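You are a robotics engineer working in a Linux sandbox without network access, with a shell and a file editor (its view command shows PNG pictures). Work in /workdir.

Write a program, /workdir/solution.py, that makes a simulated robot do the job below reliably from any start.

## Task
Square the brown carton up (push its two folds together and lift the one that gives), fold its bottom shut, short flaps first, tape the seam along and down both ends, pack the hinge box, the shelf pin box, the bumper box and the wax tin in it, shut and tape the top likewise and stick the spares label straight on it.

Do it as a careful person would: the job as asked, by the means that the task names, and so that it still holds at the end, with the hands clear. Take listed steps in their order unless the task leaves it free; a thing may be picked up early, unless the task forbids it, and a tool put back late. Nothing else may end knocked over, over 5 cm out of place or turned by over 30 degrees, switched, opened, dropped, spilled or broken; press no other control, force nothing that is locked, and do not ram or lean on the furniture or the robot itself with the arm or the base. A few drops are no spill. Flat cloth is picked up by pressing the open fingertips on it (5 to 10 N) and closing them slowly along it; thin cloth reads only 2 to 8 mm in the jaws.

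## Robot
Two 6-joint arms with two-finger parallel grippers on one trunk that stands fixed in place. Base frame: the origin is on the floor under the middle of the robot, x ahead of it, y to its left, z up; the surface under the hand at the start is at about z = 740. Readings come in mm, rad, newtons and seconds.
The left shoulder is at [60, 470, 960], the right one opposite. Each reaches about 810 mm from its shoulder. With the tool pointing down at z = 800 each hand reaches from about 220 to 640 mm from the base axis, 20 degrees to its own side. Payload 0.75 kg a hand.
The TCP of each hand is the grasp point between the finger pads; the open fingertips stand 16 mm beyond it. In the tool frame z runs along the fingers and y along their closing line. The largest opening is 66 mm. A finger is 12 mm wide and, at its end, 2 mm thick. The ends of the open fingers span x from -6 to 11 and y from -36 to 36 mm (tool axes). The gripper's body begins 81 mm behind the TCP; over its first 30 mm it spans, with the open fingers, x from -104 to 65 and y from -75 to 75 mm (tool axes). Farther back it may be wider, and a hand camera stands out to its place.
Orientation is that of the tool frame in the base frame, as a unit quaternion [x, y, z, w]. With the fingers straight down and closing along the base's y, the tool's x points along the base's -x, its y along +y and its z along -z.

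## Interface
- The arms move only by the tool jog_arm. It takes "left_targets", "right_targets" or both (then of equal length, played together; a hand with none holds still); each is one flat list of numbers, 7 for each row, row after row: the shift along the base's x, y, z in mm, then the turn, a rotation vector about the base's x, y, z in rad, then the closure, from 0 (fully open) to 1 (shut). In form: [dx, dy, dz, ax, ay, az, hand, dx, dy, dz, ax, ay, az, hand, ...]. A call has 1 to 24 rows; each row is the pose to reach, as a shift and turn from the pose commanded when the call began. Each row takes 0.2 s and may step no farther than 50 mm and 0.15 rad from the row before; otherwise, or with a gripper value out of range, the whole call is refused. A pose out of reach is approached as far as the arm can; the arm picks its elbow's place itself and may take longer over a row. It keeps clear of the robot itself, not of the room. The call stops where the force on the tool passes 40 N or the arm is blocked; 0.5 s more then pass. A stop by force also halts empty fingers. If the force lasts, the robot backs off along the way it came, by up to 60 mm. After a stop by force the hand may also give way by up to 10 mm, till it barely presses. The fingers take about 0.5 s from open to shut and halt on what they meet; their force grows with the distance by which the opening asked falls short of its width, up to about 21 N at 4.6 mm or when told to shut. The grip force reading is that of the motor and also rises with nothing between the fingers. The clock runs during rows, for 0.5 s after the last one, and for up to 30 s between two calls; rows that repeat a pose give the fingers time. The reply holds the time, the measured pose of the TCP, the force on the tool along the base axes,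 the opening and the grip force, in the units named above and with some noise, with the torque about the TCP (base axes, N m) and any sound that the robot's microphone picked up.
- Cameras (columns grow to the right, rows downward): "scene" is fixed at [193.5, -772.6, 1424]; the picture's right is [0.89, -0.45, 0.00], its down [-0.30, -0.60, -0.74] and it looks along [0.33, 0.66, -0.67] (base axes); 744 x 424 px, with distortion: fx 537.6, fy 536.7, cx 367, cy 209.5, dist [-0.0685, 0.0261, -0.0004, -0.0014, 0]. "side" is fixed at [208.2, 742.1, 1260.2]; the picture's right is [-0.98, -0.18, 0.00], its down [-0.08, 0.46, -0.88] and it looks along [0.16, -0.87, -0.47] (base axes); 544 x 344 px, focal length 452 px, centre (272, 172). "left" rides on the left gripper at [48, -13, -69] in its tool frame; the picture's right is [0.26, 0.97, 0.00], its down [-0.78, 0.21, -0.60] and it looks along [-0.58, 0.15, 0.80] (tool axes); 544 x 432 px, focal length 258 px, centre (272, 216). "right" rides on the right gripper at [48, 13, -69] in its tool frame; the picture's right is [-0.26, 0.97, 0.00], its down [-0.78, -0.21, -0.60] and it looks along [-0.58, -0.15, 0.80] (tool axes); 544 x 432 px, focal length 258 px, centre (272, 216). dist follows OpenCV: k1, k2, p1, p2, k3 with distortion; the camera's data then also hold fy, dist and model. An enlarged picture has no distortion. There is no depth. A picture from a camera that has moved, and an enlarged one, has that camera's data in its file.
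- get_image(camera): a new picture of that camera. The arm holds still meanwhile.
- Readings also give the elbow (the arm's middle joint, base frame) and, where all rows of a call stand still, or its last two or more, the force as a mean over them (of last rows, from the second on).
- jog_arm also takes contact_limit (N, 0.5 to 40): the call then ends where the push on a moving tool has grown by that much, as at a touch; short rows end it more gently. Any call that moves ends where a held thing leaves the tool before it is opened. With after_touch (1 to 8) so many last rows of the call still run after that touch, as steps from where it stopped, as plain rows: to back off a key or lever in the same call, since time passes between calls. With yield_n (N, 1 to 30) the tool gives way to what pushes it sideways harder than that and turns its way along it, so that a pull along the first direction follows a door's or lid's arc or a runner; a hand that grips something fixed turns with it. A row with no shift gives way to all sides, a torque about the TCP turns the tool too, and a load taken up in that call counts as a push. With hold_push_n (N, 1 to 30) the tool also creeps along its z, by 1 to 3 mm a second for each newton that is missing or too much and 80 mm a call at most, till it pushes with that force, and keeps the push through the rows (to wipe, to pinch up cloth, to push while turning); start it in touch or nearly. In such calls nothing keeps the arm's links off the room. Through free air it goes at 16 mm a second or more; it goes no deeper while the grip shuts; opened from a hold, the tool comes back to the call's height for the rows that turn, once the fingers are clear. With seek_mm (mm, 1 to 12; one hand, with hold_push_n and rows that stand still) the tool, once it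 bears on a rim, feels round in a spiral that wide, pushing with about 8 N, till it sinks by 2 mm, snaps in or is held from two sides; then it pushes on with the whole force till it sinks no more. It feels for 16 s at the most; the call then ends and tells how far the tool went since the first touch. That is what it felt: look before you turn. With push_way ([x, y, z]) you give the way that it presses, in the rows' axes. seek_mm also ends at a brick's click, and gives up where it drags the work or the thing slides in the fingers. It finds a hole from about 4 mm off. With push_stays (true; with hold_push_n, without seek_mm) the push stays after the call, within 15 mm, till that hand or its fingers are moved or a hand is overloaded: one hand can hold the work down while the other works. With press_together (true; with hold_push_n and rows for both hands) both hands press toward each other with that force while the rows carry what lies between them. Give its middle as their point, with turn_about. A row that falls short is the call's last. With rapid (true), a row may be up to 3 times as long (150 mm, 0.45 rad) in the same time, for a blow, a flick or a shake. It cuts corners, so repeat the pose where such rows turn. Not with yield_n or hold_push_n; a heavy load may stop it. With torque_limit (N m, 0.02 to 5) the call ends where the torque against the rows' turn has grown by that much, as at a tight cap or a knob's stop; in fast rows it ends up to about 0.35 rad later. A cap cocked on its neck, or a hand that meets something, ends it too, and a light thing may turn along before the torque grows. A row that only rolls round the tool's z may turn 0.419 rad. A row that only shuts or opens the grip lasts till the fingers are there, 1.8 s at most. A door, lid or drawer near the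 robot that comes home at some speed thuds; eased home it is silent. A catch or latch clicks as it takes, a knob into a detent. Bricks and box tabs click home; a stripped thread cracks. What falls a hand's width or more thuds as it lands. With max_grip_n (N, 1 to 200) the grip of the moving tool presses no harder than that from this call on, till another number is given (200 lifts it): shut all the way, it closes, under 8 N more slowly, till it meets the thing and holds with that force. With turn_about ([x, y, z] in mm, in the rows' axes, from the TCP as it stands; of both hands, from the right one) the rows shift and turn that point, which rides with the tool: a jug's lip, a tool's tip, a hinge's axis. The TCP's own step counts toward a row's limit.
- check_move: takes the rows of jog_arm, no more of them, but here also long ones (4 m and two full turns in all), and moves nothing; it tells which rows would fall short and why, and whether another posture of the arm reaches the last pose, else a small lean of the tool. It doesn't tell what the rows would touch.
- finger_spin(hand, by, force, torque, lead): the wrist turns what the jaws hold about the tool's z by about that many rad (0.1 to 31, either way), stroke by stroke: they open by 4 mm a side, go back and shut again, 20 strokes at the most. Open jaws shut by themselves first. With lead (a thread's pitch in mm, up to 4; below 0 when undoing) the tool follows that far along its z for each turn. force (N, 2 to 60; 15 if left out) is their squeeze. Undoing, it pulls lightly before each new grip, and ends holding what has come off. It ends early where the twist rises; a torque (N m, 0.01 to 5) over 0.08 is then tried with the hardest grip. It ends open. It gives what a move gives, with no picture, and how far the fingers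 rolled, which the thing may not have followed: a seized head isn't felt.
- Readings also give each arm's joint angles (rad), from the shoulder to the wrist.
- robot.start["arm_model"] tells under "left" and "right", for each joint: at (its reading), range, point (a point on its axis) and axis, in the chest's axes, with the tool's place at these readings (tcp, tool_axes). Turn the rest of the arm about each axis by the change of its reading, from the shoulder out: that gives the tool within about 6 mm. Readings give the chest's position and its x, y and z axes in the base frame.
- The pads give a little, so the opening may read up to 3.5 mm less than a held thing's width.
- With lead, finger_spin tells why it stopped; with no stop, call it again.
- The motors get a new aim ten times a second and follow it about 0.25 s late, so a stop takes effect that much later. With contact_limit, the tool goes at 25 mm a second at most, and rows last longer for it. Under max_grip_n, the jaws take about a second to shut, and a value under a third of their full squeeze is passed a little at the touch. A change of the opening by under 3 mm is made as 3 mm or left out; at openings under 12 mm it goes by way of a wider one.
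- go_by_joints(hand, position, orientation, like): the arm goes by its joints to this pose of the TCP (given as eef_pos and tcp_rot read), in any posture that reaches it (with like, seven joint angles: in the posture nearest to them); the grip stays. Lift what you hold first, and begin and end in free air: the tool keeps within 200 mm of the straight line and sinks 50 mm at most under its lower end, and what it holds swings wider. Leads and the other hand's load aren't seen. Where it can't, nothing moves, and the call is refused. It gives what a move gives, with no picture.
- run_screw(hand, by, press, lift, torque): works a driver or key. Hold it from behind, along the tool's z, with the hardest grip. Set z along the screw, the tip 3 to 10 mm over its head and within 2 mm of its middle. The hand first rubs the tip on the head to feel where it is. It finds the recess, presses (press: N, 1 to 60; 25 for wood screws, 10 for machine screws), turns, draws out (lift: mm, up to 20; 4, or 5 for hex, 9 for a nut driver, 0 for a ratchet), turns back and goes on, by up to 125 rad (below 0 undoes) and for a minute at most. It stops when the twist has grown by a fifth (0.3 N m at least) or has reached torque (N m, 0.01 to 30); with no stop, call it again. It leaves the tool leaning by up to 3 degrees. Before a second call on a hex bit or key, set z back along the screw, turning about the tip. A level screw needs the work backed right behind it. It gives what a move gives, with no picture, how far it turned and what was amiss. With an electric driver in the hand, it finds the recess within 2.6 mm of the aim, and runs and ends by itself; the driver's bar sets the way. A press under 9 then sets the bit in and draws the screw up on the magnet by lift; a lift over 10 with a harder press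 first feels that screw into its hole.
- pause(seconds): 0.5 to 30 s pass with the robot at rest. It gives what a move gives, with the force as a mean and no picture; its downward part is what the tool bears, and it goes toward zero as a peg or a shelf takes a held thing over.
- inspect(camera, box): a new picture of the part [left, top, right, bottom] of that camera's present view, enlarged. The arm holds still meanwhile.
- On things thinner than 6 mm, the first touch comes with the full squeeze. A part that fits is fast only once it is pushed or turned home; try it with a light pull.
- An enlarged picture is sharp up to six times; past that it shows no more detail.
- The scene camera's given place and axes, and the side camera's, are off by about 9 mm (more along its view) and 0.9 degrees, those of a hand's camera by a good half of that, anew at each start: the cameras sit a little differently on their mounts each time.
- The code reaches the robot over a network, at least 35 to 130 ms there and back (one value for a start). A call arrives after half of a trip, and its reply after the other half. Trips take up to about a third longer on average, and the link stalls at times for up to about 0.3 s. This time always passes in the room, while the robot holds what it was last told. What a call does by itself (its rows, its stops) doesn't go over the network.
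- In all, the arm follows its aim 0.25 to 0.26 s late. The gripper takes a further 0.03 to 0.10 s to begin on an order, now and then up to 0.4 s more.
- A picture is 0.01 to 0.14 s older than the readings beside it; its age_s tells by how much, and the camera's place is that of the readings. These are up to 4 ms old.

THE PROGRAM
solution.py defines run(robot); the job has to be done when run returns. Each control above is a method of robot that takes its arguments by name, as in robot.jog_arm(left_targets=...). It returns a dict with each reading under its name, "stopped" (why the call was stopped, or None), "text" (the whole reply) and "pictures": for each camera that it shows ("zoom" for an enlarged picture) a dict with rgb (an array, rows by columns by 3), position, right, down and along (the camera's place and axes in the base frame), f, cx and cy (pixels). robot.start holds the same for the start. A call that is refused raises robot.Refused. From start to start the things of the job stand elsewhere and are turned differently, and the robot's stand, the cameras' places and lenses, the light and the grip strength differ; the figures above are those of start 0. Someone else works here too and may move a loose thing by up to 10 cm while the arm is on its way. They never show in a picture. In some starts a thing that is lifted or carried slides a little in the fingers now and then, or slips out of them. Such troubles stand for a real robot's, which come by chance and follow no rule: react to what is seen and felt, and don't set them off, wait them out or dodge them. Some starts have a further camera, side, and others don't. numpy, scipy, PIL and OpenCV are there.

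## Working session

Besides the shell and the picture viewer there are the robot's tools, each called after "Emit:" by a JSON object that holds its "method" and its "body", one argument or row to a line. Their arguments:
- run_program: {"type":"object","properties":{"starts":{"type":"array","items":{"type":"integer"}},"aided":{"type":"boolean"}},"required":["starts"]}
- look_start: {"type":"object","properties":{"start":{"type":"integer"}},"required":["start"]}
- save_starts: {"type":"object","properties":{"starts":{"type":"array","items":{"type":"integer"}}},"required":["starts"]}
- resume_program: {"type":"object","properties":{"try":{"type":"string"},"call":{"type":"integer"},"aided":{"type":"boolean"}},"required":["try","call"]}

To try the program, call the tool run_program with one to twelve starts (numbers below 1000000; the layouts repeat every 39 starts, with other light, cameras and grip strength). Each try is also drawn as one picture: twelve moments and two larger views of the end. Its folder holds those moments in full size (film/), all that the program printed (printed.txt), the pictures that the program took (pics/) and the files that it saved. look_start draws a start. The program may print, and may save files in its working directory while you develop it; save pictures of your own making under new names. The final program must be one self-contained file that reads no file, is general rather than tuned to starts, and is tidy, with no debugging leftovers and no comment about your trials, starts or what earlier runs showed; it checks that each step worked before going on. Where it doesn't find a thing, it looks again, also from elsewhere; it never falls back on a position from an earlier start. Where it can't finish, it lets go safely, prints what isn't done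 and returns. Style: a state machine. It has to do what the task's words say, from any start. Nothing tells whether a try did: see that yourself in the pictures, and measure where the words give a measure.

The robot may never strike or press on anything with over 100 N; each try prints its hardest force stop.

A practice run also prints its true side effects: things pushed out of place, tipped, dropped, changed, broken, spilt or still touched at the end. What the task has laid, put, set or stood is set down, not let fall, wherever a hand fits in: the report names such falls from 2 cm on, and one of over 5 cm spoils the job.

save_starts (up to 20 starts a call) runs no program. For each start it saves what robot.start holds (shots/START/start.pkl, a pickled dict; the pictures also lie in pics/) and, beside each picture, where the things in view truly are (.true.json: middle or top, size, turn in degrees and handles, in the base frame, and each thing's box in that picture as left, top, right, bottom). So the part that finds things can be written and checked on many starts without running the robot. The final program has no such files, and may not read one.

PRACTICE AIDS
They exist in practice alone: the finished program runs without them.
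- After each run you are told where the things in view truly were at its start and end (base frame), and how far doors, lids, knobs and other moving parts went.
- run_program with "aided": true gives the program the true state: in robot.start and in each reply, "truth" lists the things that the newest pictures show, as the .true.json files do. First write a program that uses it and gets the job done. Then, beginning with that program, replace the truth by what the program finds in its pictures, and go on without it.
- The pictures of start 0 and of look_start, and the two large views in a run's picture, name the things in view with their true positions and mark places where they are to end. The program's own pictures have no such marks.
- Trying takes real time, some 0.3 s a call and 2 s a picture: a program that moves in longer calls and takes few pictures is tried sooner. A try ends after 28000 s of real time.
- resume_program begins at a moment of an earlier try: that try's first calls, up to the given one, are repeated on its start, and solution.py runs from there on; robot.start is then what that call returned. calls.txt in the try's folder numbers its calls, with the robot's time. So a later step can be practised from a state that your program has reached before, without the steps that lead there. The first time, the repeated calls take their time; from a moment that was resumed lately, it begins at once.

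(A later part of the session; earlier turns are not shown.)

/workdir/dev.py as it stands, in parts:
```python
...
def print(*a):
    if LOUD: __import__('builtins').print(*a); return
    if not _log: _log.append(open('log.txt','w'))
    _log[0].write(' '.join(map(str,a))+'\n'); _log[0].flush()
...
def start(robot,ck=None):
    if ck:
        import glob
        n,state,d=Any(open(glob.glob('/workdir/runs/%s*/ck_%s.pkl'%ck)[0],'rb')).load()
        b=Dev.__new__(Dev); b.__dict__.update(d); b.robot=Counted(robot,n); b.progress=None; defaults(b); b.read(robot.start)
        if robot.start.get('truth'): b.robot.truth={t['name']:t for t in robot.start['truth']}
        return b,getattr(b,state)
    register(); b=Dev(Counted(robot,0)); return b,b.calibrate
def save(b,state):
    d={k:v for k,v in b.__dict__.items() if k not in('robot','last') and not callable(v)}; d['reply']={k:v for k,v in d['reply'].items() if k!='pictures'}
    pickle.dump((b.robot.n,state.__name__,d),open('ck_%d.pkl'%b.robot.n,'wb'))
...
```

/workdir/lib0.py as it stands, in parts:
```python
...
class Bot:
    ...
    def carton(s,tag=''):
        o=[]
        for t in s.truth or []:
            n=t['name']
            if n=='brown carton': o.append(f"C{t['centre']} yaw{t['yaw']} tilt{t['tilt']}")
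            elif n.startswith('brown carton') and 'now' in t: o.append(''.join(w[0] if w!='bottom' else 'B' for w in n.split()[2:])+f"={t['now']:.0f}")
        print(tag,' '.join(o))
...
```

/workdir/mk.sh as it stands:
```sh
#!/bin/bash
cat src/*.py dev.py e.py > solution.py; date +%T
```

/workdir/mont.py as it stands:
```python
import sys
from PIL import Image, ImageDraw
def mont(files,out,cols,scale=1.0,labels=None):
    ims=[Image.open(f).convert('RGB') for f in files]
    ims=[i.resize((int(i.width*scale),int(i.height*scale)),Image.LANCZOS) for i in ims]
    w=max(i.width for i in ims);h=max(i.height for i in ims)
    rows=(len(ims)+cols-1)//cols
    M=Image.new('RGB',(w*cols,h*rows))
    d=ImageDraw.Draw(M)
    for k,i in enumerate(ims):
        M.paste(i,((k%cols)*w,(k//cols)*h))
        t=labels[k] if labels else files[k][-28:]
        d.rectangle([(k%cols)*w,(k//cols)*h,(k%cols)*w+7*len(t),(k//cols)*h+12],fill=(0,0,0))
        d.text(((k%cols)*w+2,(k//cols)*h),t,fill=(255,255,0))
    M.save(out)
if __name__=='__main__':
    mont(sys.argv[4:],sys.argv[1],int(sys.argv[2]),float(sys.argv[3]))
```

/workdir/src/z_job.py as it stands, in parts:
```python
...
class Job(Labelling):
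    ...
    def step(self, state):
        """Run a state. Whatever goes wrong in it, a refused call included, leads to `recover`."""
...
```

```bash
cd /workdir && sed -n 120,200p dev.py; cat e0.py; python3 mont.py v/a.png 4 0.6 $(ls runs/135_start232/pics/*.png | tail -24)
```

```text
    for n in ('carton','gun','feeder','label'):
        for k,v in getattr(f,n).__dict__.items(): getattr(b,n).__dict__.setdefault(k,v)
    for g,h in zip(b.goods,f.goods):
        for k,v in h.__dict__.items(): g.__dict__.setdefault(k,v)
def start(robot,ck=None):
    if ck:
        import glob
        n,state,d=Any(open(glob.glob('/workdir/runs/%s*/ck_%s.pkl'%ck)[0],'rb')).load()
        b=Dev.__new__(Dev); b.__dict__.update(d); b.robot=Counted(robot,n); b.progress=None; defaults(b); b.read(robot.start)
        if robot.start.get('truth'): b.robot.truth={t['name']:t for t in robot.start['truth']}
        return b,getattr(b,state)
    register(); b=Dev(Counted(robot,0)); return b,b.calibrate
def save(b,state):
    d={k:v for k,v in b.__dict__.items() if k not in('robot','last') and not callable(v)}; d['reply']={k:v for k,v in d['reply'].items() if k!='pictures'}
    pickle.dump((b.robot.n,state.__name__,d),open('ck_%d.pkl'%b.robot.n,'wb'))
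def drive(b,state,stop=(),most=110,catch=True):
    while state and (most:=most-1)>=0:
        b.now=state.__name__
        if b.now not in('calibrate','survey'): save(b,state)
        print('== #%d t=%.0f cpu %.0f %s'%(b.robot.n,b.robot.clock,time.process_time(),b.now))
        if b.now in stop: break
        if b.now=='lay_out': print('  ',' | '.join(compare(b,t) for t in b.things if t is not b.carton),'front',b.table.front)
        state=b.step(state) if catch else state()
        if max(b.failures.values(),default=0)>=b.MOST_FAILURES: b.give_up(); break
        if b.now=='lay_out': print('   station',b.station,'bench',b.bench)
def surveyed(robot):
    "skip the calibration on a start that has one on file"
    import glob
    for f in glob.glob('/workdir/v/sv*.pkl'):
        n,state,d=Any(open(f,'rb')).load()
        if np.abs(vec(*d['reply']['left_joint angles'])-robot.start['left_joint angles']).max()<.01 and np.abs(vec(*d['reply']['right_joint angles'])-robot.start['right_joint angles']).max()<.01:
            b=Dev.__new__(Dev); b.__dict__.update(d); b.robot=Counted(robot,0); b.read(robot.start); b.now=''; defaults(b)
            for a in b.arms.values(): b.rebase(a)
            b.park(*HANDS); return b,b.lay_out
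def true_gun(b):
    "true roller place in the true carton's frame, slant and cant"
    from scipy.optimize import least_squares
    t=b.robot.truth['red tape gun']; c=vec(*t['centre']); h=vec(*t['handles'][0])-c
    p0,R0=held(b.pose(RIGHT),inverse(b.gun.hand()))
    def res(r):
        R=turn(r)@R0
        return [*(R@vec(-86.5,-18,0)*0+R@HV-h),(np.degrees(np.arccos(R[2,2]))-t['tilt'])*1.5,*(r*2)]
    R=turn(least_squares(res,ZERO).x)@R0
    C,yaw=true_carton(b); Y=rz(yaw); Rc=Y.T@R
    return (c+R@(Gun.ROLLER-vec(0,0,29))-C)@Y-52.5*EZ,np.degrees(np.arctan2(Rc[1,0],-Rc[2,0])),np.degrees(np.arcsin(Rc[2,2])),np.degrees(np.arcsin(Rc[1,2]))
HV=vec(-94,-18,0)
def true_carton(b):
    "true centre and yaw of a standing carton from the parts in view"
    T=b.robot.truth; best=None
    for p,q,o in (('',' back wall',0),(' left wall',' right wall',90),(' front bottom flap',' back bottom flap',0),(' front top flap',' back top flap',0),(' left bottom flap',' right bottom flap',90)):
        p,q='brown carton'+p,'brown carton'+q
        if p in T and q in T and (best is None or not best[0]) and abs(T[p].get('now',0)-T[q].get('now',0))*('flap' in p)<4:
            u,w=vec(*T[p]['centre']),vec(*T[q]['centre']); f=p in b.robot.fresh and q in b.robot.fresh
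            if best is None or f: best=f,(u+w)/2,wrap(heading(u-w)-o,180)
    if best is None: return b.carton.pose()[0],b.carton.place[2]
    best[1][2]=b.carton.pose()[0][2]
    return best[1:]
def prg(b,tag=''):
    p,R=held(b.pose(RIGHT),inverse(b.gun.hand())); c,Y=b.carton.pose(); tr,s,cant,toe=true_gun(b)
    print('  #%d'%b.robot.n,tag,'est',((p+R@Gun.ROLLER-c)@Y-52.5*EZ).round(),'true',tr.round(),'s%.0f c%.0f t%.0f'%(s,cant,toe),'F',b.force(RIGHT).round(),b.force(LEFT).round()[2],true_carton(b)[0][:2],'%.1f'%true_carton(b)[1])
def tip(b,g,axis,angle,hand=LEFT,where=ZERO):
    "practice set-up: stand a good on a narrow side"
    best=-9,None
    for hold in b.holds(g):
        for s in (1,-1):
            w=b.approach(g,hold); p,R=w[-1]; T=turn(s*np.radians(angle)*R[:,axis])
            loc=np.vstack([(g.solids[0]-hold[0])@hold[1],HAND_BODY,finger_points(66)]); z=(loc@(T@R).T)[:,2]; n=len(g.solids[0])
            gap=z[:n].min()-z.min(); end=vec(*(p+where)[:2],TABLE+4-z.min()),T@R
            way=[*w,shifted(w[-1],70*EZ),shifted(end,50*EZ),end,shifted(end,-70*end[1][:,2]+10*EZ),shifted(end,-70*end[1][:,2]+120*EZ)]
            m,Q=b.rate(hand,way,b.obstacles(g),0); m=min(m,.3)-gap/60
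            if m>best[0]: best=m,hold,way,Q[0],gap
    m,hold,way,q,gap=best; print('  tip mark %.2f gap %.0f'%(m,gap))
    b.travel({hand:q},0); b.confirm(g,b.view(hand)); b.take(hand,g,hold); b.move({hand:way[3:6]},15); b.arms[hand].unload(); b.carrying=None
    b.grip({hand:0},max_grip_n=200); b.move({hand:way[6:]},15); g.place=vec(*way[5][0][:2],0); b.lost=g; b.watch=g.name; b.park(hand)
def spy_rest(b):
    sr=b.see_rest
    def see_rest(t):
        look=b.look; V=[]; b.look=lambda *a,**k:(V.extend(look(*a,**k)) or V[-1:])
        r=sr(t); del b.look; T=b.robot.truth.get(TRUE.get(t.name,t.name)); dump('rest_%d.pkl'%b.robot.n,V,t,T); print('  true',T and (T['centre'],T['yaw'],T['tilt']),'->',r and r.place); return r
    b.see_rest=see_rest
def run(robot):
    b,s=start(robot)
    drive(b,s,most=150)
    print('END failures',dict(+b.failures))
```

View /workdir/v/a.png

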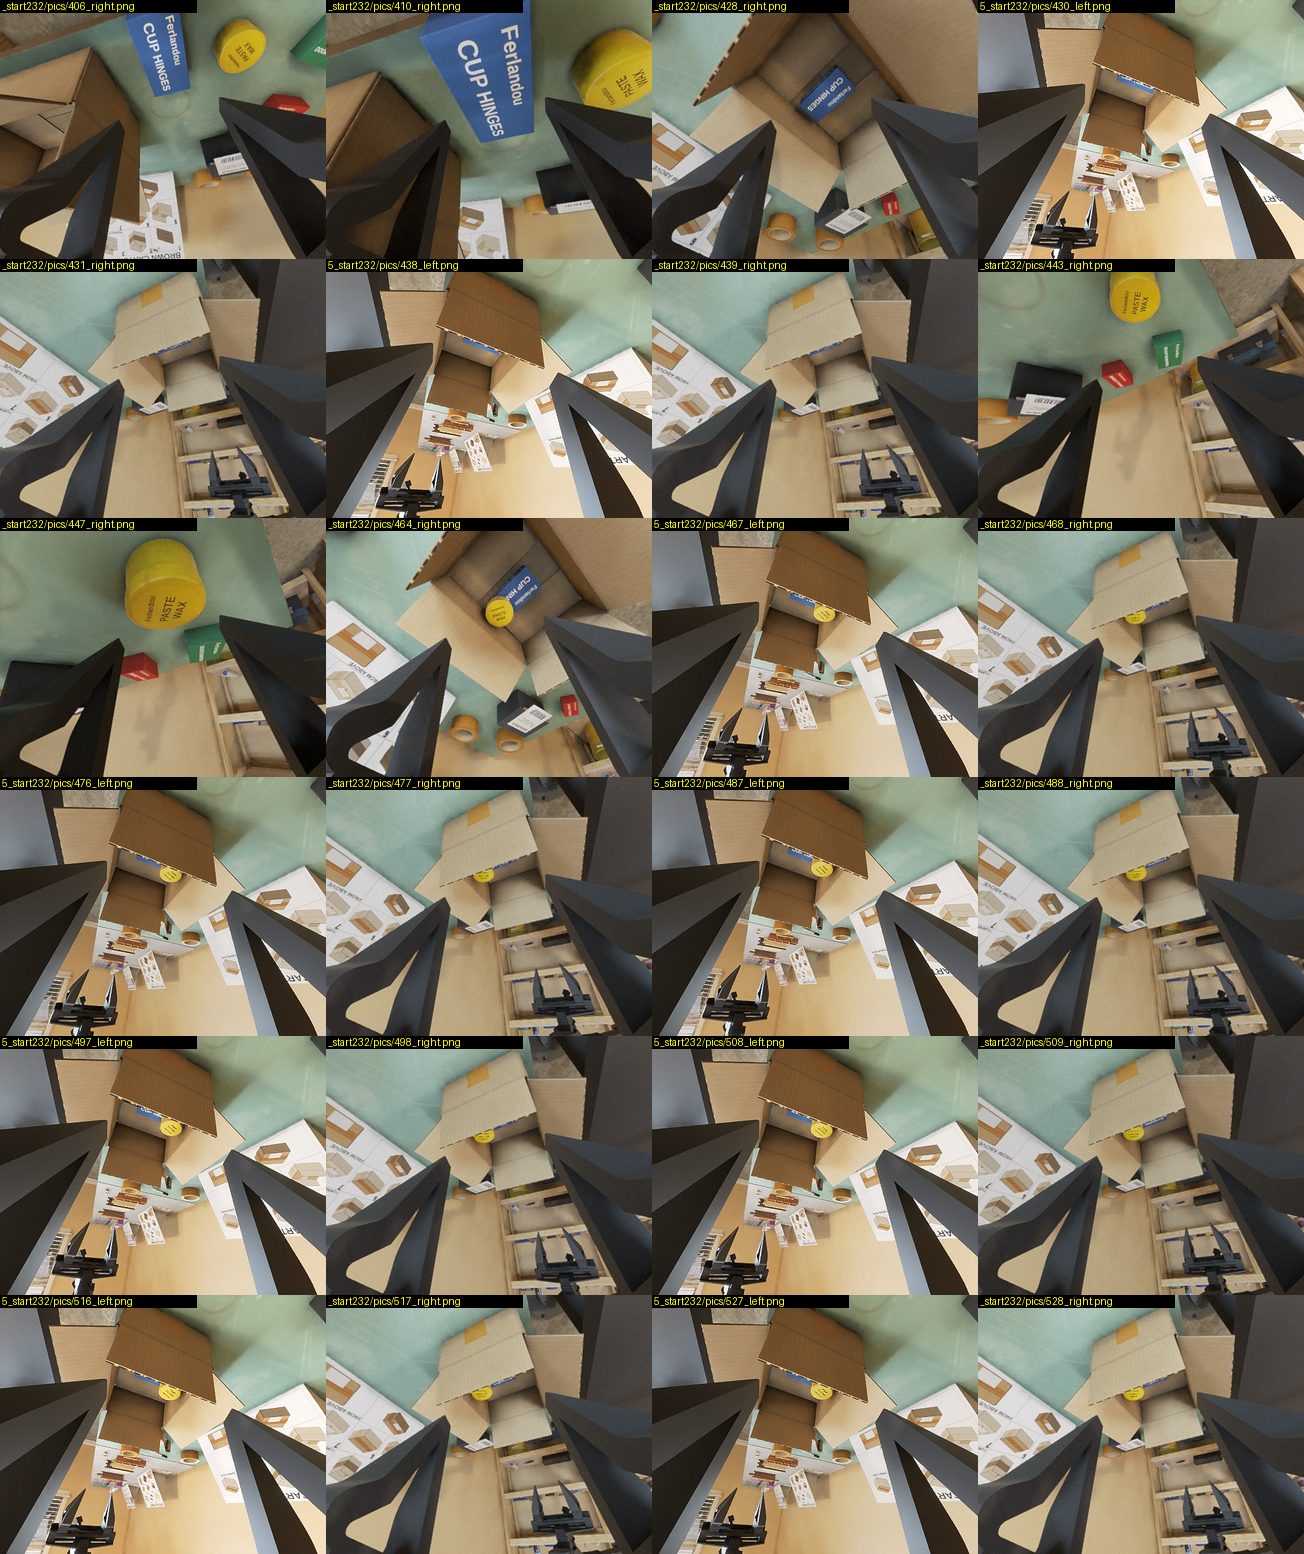

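```bash
cd /workdir && ls runs/135_start228/pics/*.png | sed 's/.*\///' | tr '\n' ' '; echo; grep -n pause runs/135_start228/calls.txt | head -30
```

```text
000_left.png 000_right.png 000_scene.png 000_side.png 003_left.png 006_left.png 008_left.png 012_left.png 015_left.png 017_left.png 020_left.png 022_left.png 025_left.png 029_left.png 033_right.png 037_right.png 039_right.png 042_right.png 044_right.png 047_right.png 049_right.png 052_right.png 054_right.png 058_right.png 062_left.png 066_left.png 080_left.png 082_left.png 087_left.png 102_left.png 1032_right.png 1035_right.png 1040_right.png 1045_left.png 1046_right.png 1055_left.png 1056_right.png 105_left.png 1065_left.png 1066_right.png 1075_left.png 1076_right.png 1088_left.png 1089_right.png 108_left.png 1094_right.png 1098_right.png 1100_right.png 1109_right.png 1114_right.png 1145_right.png 1191_right.png 1194_right.png 1199_right.png 1204_left.png 1205_right.png 1210_right.png 1213_right.png 1216_right.png 1225_right.png 1229_right.png 124_left.png 1260_right.png 126_left.png 127_right.png 1306_right.png 1309_right.png 1314_right.png 1319_left.png 1320_right.png 1329_left.png 1330_right.png 1335_right.png 1339_right.png 1343_right.png 1352_right.png 1356_right.png 136_left.png 137_right.png 1386_right.png 1431_right.png 1434_right.png 1439_right.png 1444_left.png 1445_right.png 1448_left.png 1457_left.png 1458_right.png 1461_left.png 1476_right.png 1503_right.png 1506_right.png 1509_right.png 1512_right.png 1515_right.png 1518_right.png 159_left.png 160_right.png 183_left.png 184_right.png 201_left.png 202_right.png 212_left.png 213_right.png 227_right.png 230_right.png 234_right.png 244_right.png 248_right.png 257_right.png 273_right.png 276_right.png 282_right.png 287_left.png 288_right.png 296_left.png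 297_right.png 306_left.png 307_right.png 313_right.png 316_right.png 320_right.png 330_right.png 334_right.png 343_right.png 355_right.png 358_right.png 364_right.png 369_left.png 370_right.png 389_left.png 390_right.png 405_left.png 406_right.png 415_left.png 416_right.png 420_left.png 423_left.png 435_left.png 438_right.png 443_right.png 452_left.png 453_right.png 456_right.png 460_right.png 475_right.png 477_left.png 478_right.png 481_left.png 485_left.png 500_left.png 503_right.png 507_right.png 524_right.png 526_left.png 527_right.png 531_left.png 534_left.png 547_left.png 550_right.png 554_right.png 570_right.png 572_left.png 573_right.png 577_left.png 581_left.png 592_left.png 595_right.png 599_right.png 616_right.png 618_left.png 619_right.png 628_left.png 629_right.png 643_right.png 646_right.png 649_right.png 658_right.png 662_right.png 693_right.png 756_right.png 759_right.png 764_right.png 769_left.png 770_right.png 780_left.png 781_right.png 786_right.png 790_right.png 794_right.png 802_right.png 806_right.png 837_right.png 900_right.png 903_right.png 909_right.png 914_left.png 915_right.png 921_right.png 924_right.png 926_right.png 935_right.png 939_right.png 969_right.png 
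149:149 297.6 s pause
176:176 366.3 s pause
368:368 730.3 s pause
572:572 1108.0 s pause
```

```bash
cd /workdir && P=runs/135_start228/pics; python3 mont.py v/a.png 4 0.6 $P/{405_left,406_right,415_left,416_right,477_left,478_right,526_left,527_right,572_left,573_right,618_left,619_right,628_left,629_right,643_right,646_right,658_right,662_right,693_right,769_left,770_right,780_left,781_right,914_left}.png
```

```text
(no output)
```

View /workdir/v/a.png

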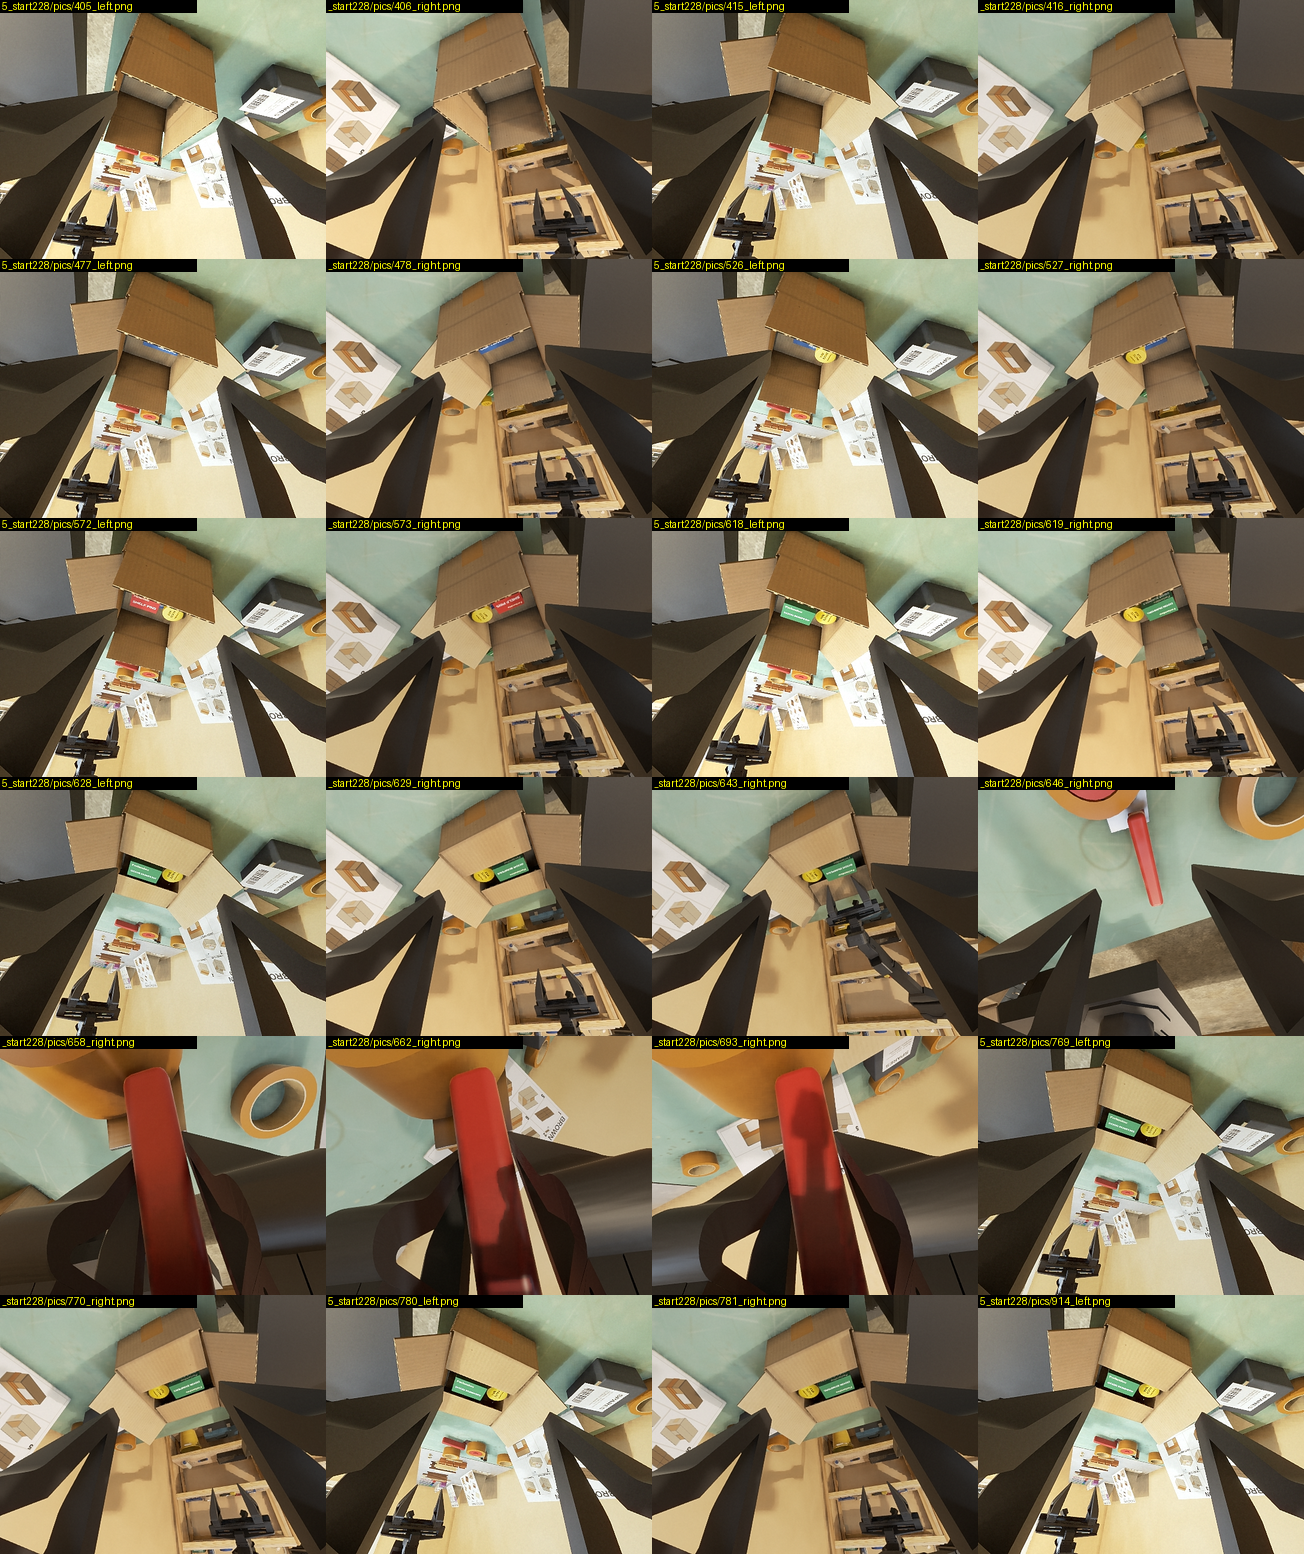

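```bash
cd /workdir && cat > e.py <<'E'
def run(robot):
    b,s=start(robot)
    for _ in range(150):
        b.now=s.__name__
        if b.carton.floored and b.now in ('fetch_gun',) : break
        if b.now not in('calibrate','survey'): save(b,s)
        print('== #%d t=%.0f cpu %.0f %s'%(b.robot.n,b.robot.clock,time.process_time(),b.now))
        s=b.step(s)
        if s is None or max(b.failures.values(),default=0)>=3: break
    print('END failures',dict(+b.failures))
E
./mk.sh; ls runs/*/see_*.pkl | wc -l; ls runs/*/see_*.pkl | sed 's/_start.*//' | sort | uniq -c | tail -20; df -h /workdir | tail -1
```

```text
01:22:31
1955
      3 runs/100
      4 runs/101
      3 runs/102
      1 runs/103
      3 runs/104
      7 runs/105
      1 runs/106
      1 runs/107
    155 runs/108
      1 runs/109
    310 runs/110
    349 runs/116
    347 runs/117
      1 runs/118
    306 runs/119
    307 runs/123
    143 runs/125
      1 runs/132
      1 runs/133
     11 runs/134
/dev/vda        252G   33G   49G  40% /
```

Emit:
{"method": "run_program", "body": {
  "starts": [228,232],
  "aided": true
}}

```text
start 228: the program ran to its end; ended at 1092 s after 559 calls; force stops 0; side effects: spares back top is still touched; spares front top is still touched; picture: runs/136_start228/film.png
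truly, at the start (base frame, mm): hinge box middle [323.0, -25.0, 760.0], turned -139.0 degrees; brown carton inside top [378.0, -286.0, 828.0], turned -82.0 degrees; shelf pin box middle [293.0, 129.0, 755.0], turned 107.0 degrees; bumper box middle [479.0, 72.0, 752.0], turned 16.0 degrees; wax tin middle [499.0, -71.0, 757.0], turned -89.0 degrees; spares label middle [619.0, -53.0, 815.0], turned -78.0 degrees; brown carton front bottom flap middle [329.0, -293.0, 742.0], turned to 0.0 degrees (shut 90.0, open 0.0); brown carton left bottom flap middle [328.0, -258.0, 749.0], turned to 0.0 degrees (shut 90.0, open 0.0); brown carton left wall middle [417.0, -245.0, 749.0], turned to 2.0 degrees (shut 90.0, open 0.0); brown carton back bottom flap middle [353.0, -462.0, 752.0], turned to 0.0 degrees (shut 90.0, open 0.0); brown carton back wall middle [446.0, -448.0, 752.0], turned to 178.0 degrees (shut 90.0, open 0.0); brown carton right bottom flap middle [362.0, -496.0, 745.0], turned to -0.0 degrees (shut 90.0, open 0.0); brown carton left top flap middle [506.0, -233.0, 749.0], turned to 0.0 degrees (shut 90.0, open 0.0); brown carton front top flap middle [515.0, -267.0, 742.0], turned to 0.0 degrees (shut 90.0, open 0.0); brown carton right wall middle [451.0, -483.0, 745.0], turned to 2.0 degrees (shut 90.0, open 0.0); brown carton back top flap middle [539.0, -435.0, 752.0], turned to 0.0 degrees (shut 90.0, open 0.0)
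truly, at the end (base frame, mm): brown carton middle [266.0, -154.0, 792.0], turned 93.0 degrees; hinge box middle [366.0, -152.0, 764.0], turned -178.0 degrees; brown carton inside top [353.0, -150.0, 748.0], turned 93.0 degrees; shelf pin box middle [329.0, -156.0, 799.0], turned 2.0 degrees; bumper box middle [331.0, -157.0, 826.0], turned 3.0 degrees; wax tin middle [401.0, -153.0, 801.0], turned -87.0 degrees; spares label middle [619.0, -53.0, 815.0], turned -78.0 degrees; brown carton right top flap middle [348.0, -75.0, 837.0], turned to 93.0 degrees (shut 90.0, open 0.0); brown carton front top flap middle [309.0, -152.0, 843.0], turned to 90.3 degrees (shut 90.0, open 0.0); brown carton back top flap middle [397.0, -155.0, 843.0], turned to 90.3 degrees (shut 90.0, open 0.0); brown carton right wall middle [348.0, -32.0, 792.0], turned to 92.0 degrees (shut 90.0, open 0.0); brown carton right bottom flap middle [348.0, -75.0, 745.0], turned to 89.8 degrees (shut 90.0, open 0.0); brown carton back wall middle [440.0, -153.0, 792.0], turned to 88.0 degrees (shut 90.0, open 0.0); brown carton front bottom flap middle [309.0, -152.0, 742.0], turned to 90.1 degrees (shut 90.0, open 0.0); brown carton back bottom flap middle [397.0, -155.0, 742.0], turned to 90.1 degrees (shut 90.0, open 0.0); brown carton left top flap middle [358.0, -232.0, 838.0], turned to 92.0 degrees (shut 90.0, open 0.0)
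truly, parts that move: brown carton front bottom flap turns from 90 (shut) to 0 (open) degrees: 0 at the start, 0 to 90.3 on the way, 90.1 at the end; brown carton left bottom flap turns from 90 (shut) to 0 (open) degrees: 0 at the start, 0 to 152.9 on the way, 89.8 at the end; brown carton left wall turns from 90 (shut) to 0 (open) degrees: 2 at the start, 2 to 135 on the way, 92 at the end; brown carton back bottom flap turns from 90 (shut) to 0 (open) degrees: 0 at the start, -2.5 to 90.3 on the way, 90.1 at the end; brown carton back wall turns from 90 (shut) to 0 (open) degrees: 178 at the start, 45 to 178 on the way, 88 at the end; brown carton right bottom flap turns from 90 (shut) to 0 (open) degrees: -0 at the start, -0 to 152.1 on the way, 89.8 at the end; brown carton left top flap turns from 90 (shut) to 0 (open) degrees: 0 at the start, 0 to 150.9 on the way, 92 at the end; brown carton front top flap turns from 90 (shut) to 0 (open) degrees: 0 at the start, -82.7 to 90.3 on the way, 90.3 at the end

start 232: the program ran to its end; ended at 548 s after 245 calls; force stops 0; side effects: none; picture: runs/136_start232/film.png
truly, at the start (base frame, mm): brown carton middle [389.0, -163.0, 742.0], turned -74.0 degrees; hinge box middle [395.0, 38.0, 760.0], turned 8.0 degrees; brown carton inside top [346.0, -176.0, 828.0], turned -74.0 degrees; shelf pin box middle [496.0, 252.0, 755.0], turned 64.0 degrees; bumper box middle [376.0, 273.0, 752.0], turned 58.0 degrees; wax tin middle [336.0, 144.0, 757.0], turned -144.0 degrees; spares label middle [594.0, 147.0, 815.0], turned -82.0 degrees; brown carton left bottom flap middle [293.0, -155.0, 749.0], turned to 0.0 degrees (shut 90.0, open 0.0); brown carton left wall middle [379.0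, -129.0, 749.0], turned to 2.0 degrees (shut 90.0, open 0.0); brown carton front bottom flap middle [299.0, -190.0, 742.0], turned to 0.0 degrees (shut 90.0, open 0.0); brown carton left top flap middle [465.0, -104.0, 749.0], turned to 0.0 degrees (shut 90.0, open 0.0); brown carton front top flap middle [479.0, -136.0, 742.0], turned to 0.0 degrees (shut 90.0, open 0.0); brown carton back bottom flap middle [347.0, -352.0, 752.0], turned to 0.0 degrees (shut 90.0, open 0.0); brown carton back wall middle [437.0, -326.0, 752.0], turned to 178.0 degrees (shut 90.0, open 0.0); brown carton right bottom flap middle [361.0, -385.0, 745.0], turned to -0.0 degrees (shut 90.0, open 0.0); brown carton right wall middle [447.0, -360.0, 745.0], turned to 2.0 degrees (shut 90.0, open 0.0)
truly, at the end (base frame, mm): brown carton middle [388.0, -149.0, 876.0], turned -1.0 degrees; hinge box middle [431.0, 151.0, 760.0], turned 0.0 degrees; brown carton inside top [390.0, -62.0, 921.0], turned -1.0 degrees; shelf pin box middle [496.0, 252.0, 755.0], turned 64.0 degrees; bumper box middle [376.0, 273.0, 752.0], turned 58.0 degrees; wax tin middle [336.0, 144.0, 757.0], turned -144.0 degrees; spares label middle [594.0, 147.0, 815.0], turned -82.0 degrees; brown carton left bottom flap middle [315.0, -74.0, 966.0], turned to -0.5 degrees (shut 90.0, open 0.0); brown carton front bottom flap middle [388.0, -148.0, 970.0], turned to 1.5 degrees (shut 90.0, open 0.0); brown carton left wall middle [315.0, -74.0, 876.0], turned to 56.1 degrees (shut 90.0, open 0.0); brown carton back bottom flap middle [486.0, -5.0, 970.0], turned to -1.1 degrees (shut 90.0, open 0.0); brown carton back wall middle [486.0, -6.0, 876.0], turned to 123.9 degrees (shut 90.0, open 0.0); brown carton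 right bottom flap middle [558.0, -81.0, 966.0], turned to 1.2 degrees (shut 90.0, open 0.0); brown carton left top flap middle [315.0, -74.0, 787.0], turned to -0.0 degrees (shut 90.0, open 0.0); brown carton front top flap middle [388.0, -150.0, 783.0], turned to -0.5 degrees (shut 90.0, open 0.0); brown carton right wall middle [558.0, -81.0, 876.0], turned to 56.1 degrees (shut 90.0, open 0.0)
truly, parts that move: brown carton left bottom flap turns from 90 (shut) to 0 (open) degrees: 0 at the start, -1.7 to 11.1 on the way, -0.5 at the end; brown carton left wall turns from 90 (shut) to 0 (open) degrees: 2 at the start, 2 to 135 on the way, 56.1 at the end; brown carton front bottom flap turns from 90 (shut) to 0 (open) degrees: 0 at the start, -0.9 to 7.2 on the way, 1.5 at the end; brown carton left top flap turns from 90 (shut) to 0 (open) degrees: 0 at the start, 0 to 0 on the way, -0 at the end; brown carton front top flap turns from 90 (shut) to 0 (open) degrees: 0 at the start, -0.6 to 1 on the way, -0.5 at the end; brown carton back bottom flap turns from 90 (shut) to 0 (open) degrees: 0 at the start, -2.3 to 0.7 on the way, -1.1 at the end; brown carton back wall turns from 90 (shut) to 0 (open) degrees: 178 at the start, 45 to 178 on the way, 123.9 at the end; brown carton right bottom flap turns from 90 (shut) to 0 (open) degrees: -0 at the start, -0 to 1.5 on the way, 1.2 at the end
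```

```bash
cd /workdir && cut -c1-230 runs/136_start232/log.txt; echo; grep -n "seen" runs/136_start228/log.txt | cut -c1-230
```

```text
== #0 t=0 cpu 0 calibrate
== #47 t=89 cpu 17 survey
== #47 t=89 cpu 25 lay_out
== #47 t=89 cpu 30 clear
  #49 confirm True hinge [396, 40, 8] err [1.3 2. ] 0
  #51 confirm True hinge [396, 40, 8] err [1.3 2. ] 0
  #65 confirm True hinge [431, 153, 1] err [-0.4  2.4] 1
== #65 t=144 cpu 32 clear
== #65 t=144 cpu 32 drag
== #76 t=159 cpu 33 crack
== #91 t=188 cpu 33 assess
  #96 seen [ 399.8 -186.6   16.9] sh 15 [0. 0.] [0. 0.] 0 | true c[399, -194, 764] y16.9 lw=14
== #96 t=197 cpu 34 square
== #108 t=238 cpu 34 assess
  #111 seen [ 384.9 -148.5   18.9] sh 81 [0. 0.] [0. 0.] 0 | true c[385, -154, 828] y19.6 lw=79
== #111 t=243 cpu 35 square
== #126 t=287 cpu 36 assess
  #131 seen [ 398.6 -166.7   18.9] sh 84 [0. 0.] [0. 0.] 0 | true c[397, -172, 828] y19.2 lw=84
== #131 t=296 cpu 36 stand
== #141 t=321 cpu 36 assess
  #144 seen [ 379.  -154.     1.5] sh 85 [0. 0.] [-0. -0.] 0 | true c[380, -158, 876] y-0.7 lw=84
== #144 t=324 cpu 37 fold_short
== #151 t=349 cpu 37 assess
  #157 seen [ 379.  -154.     1.5] sh 85 [90. 90.] [-0. -0.] 0 | true c[410, -168, 876] y81.7 lw=59
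assess: the carton is not as it should be
== #157 t=357 cpu 39 recover
== #160 t=367 cpu 39 assess
  #166 seen [ 379.  -154.     1.5] sh 85 [90. 90.] [-0. -0.] 0 | true c[410, -168, 876] y81.7 lw=59
assess: the carton is not as it should be
== #166 t=376 cpu 40 recover
== #169 t=387 cpu 41 assess
  #172 seen [ 347.  -140.    31.5] sh 70 [90.  0.] [-32. -32.] 0 | true c[410, -168, 876] y81.7 lw=59
== #172 t=390 cpu 41 shift
== #180 t=408 cpu 41 assess
  #185 seen [ 345.  -108.5   40. ] sh 70 [90.  0.] [-32. -32.] 0 | true c[399, -136, 876] y83.4 lw=59
== #185 t=414 cpu 42 shift
== #193 t=432 cpu 42 assess
  #198 seen [342.5 -91.5  26.5] sh 70 [90.  0.] [-36. -36.] 0 | true c[412, -120, 876] y84.6 lw=60
== #198 t=438 cpu 43 shift
== #206 t=456 cpu 43 assess
  #211 seen [ 362.5 -101.5   38.8] sh 70 [90.  0.] [-30. -30.] 0 | true c[419, -124, 876] y80.3 lw=60
== #211 t=462 cpu 44 fold_short
fold_short: a short flap does not go in far enough
== #219 t=490 cpu 44 recover
== #221 t=499 cpu 44 assess
  #227 seen [ 362.5 -101.5   38.8] sh 70 [90.  0.] [-30. -30.] 0 | true c[436, -78, 876] y88.3 lw=56
assess: the carton is not as it should be
== #227 t=508 cpu 46 recover
== #230 t=519 cpu 46 assess
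  #236 seen [ 362.5 -101.5   38.8] sh 70 [90.  0.] [-30. -30.] 0 | true c[436, -78, 876] y88.3 lw=56
assess: the carton is not as it should be
== #236 t=528 cpu 48 recover
== #239 t=539 cpu 48 assess
  #245 seen [ 362.5 -101.5   38.8] sh 70 [90.  0.] [-30. -30.] 0 | true c[436, -78, 876] y88.3 lw=56
assess: the carton is not as it should be
END failures {'fold_short': 1, 'assess': 3}

20:  #134 seen [ 406.6 -333.6    6.4] sh 14 [0. 0.] [0. 0.] 0 | true c[406, -335, 765] y5.5 lw=14
23:  #154 seen [ 392.1 -247.9    6.6] sh 91 [0. 0.] [0. 0.] 0 | true c[392, -249, 829] y6.4 lw=90
26:  #170 seen [ 350.  -150.     0.5] sh 88 [0. 0.] [1. 1.] 0 | true c[348, -149, 876] y0.5 lw=89
29:  #179 seen [ 352.  -150.     0.5] sh 88 [90. 90.] [1. 1.] 0 | true c[350, -151, 876] y0.7 lBf=93 lw=89 rBf=92
33:  #192 seen [ 352. -158.    2.] sh 94 [90. 90.] [90. 90.] 0 | true c[350, -157, 876] y1.4 bBf=90 fBf=90 lBf=93 lw=92 rBf=92
58:  #247 seen [ 351.5 -159.     1.8] sh 95 [90. 90.] [90. 90.] 0 | true c[350, -157, 876] y1.4 bBf=90 fBf=90 lBf=93 lw=92 rBf=92
62:  #256 seen [ 340.  -149.5  -90.5] sh 93 [90. 90.] [90. 90.] 0 | true c[342, -150, 876] y89.3 bBf=90 fBf=90 lBf=93 lw=92 rBf=92
66:  #264 seen [ 342. -151.    0.] sh 93 [90. 90.] [90. 90.] 0 | true c[340, -150, 876] y-0.2 bBf=90 fBf=90 lBf=93 lw=92 rBf=92
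70:  #269 seen [ 342.5 -149.5    0.2] sh 93 [90. 90.] [90. 90.] 0 | true c[340, -150, 876] y-0.2 bBf=90 fBf=90 lBf=93 rBf=92
93:  #322 seen [ 342.5 -150.5   -0.2] sh 93 [90. 90.] [90. 90.] 0 | true c[340, -150, 876] y-0.2 bBf=90 fBf=90 lBf=93 lw=92 rBf=92
96:  #341 seen [ 462.5 -148.5   -1. ] sh 90 [0. 0.] [0. 0.] 0 | true c[462, -150, 829] y-0.7 bBf=90 lBf=92 lw=92 rBf=91
99:  #354 seen [ 352.  -157.     0.5] sh 90 [0. 0.] [2. 2.] 0 | true c[350, -157, 792] y0.0 lBf=90 lw=92 rBf=90
102:  #362 seen [ 353.  -155.     2.2] sh 90 [0. 0.] [-42. -42.] 0 | true c[353, -154, 792] y2.4 btf=-48 ftf=-48 lBf=90 lw=92 rBf=90
113:  #404 seen [ 353.  -155.     2.2] sh 90 [0. 0.] [-41. -41.] 0 | true c[353, -154, 792] y2.4 btf=-48 ftf=-48 lBf=90 lw=92 rBf=90
124:  #448 seen [ 354.  -154.5    2.2] sh 90 [0. 0.] [-39. -39.] 0 | true c[353, -154, 792] y2.4 btf=-48 ftf=-48 lBf=90 lw=92 rBf=90
135:  #490 seen [ 354.  -154.5    2.2] sh 90 [0. 0.] [-39. -39.] 0 | true c[353, -154, 792] y2.4 btf=-48 ftf=-48 lBf=90 lw=92 rBf=90
146:  #535 seen [ 354.5 -154.5    2.2] sh 90 [0. 0.] [-39. -39.] 0 | true c[353, -154, 792] y2.4 btf=-48 ftf=-48 lBf=90 lw=92 rBf=90
149:  #545 seen [ 354.  -153.5    2.5] sh 90 [90. 90.] [-35. -35.] 0 | true c[352, -154, 792] y2.6 btf=-48 ftf=-48 lBf=90 ltf=92 lw=92 rBf=90 rtf=93
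153:  #559 seen [ 354. -153.    3.] sh 90 [90. 90.] [90. 90.] 0 | true c[354, -154, 792] y2.6 bBf=90 btf=90 fBf=90 ftf=90 ltf=92 rBf=90 rtf=93
```

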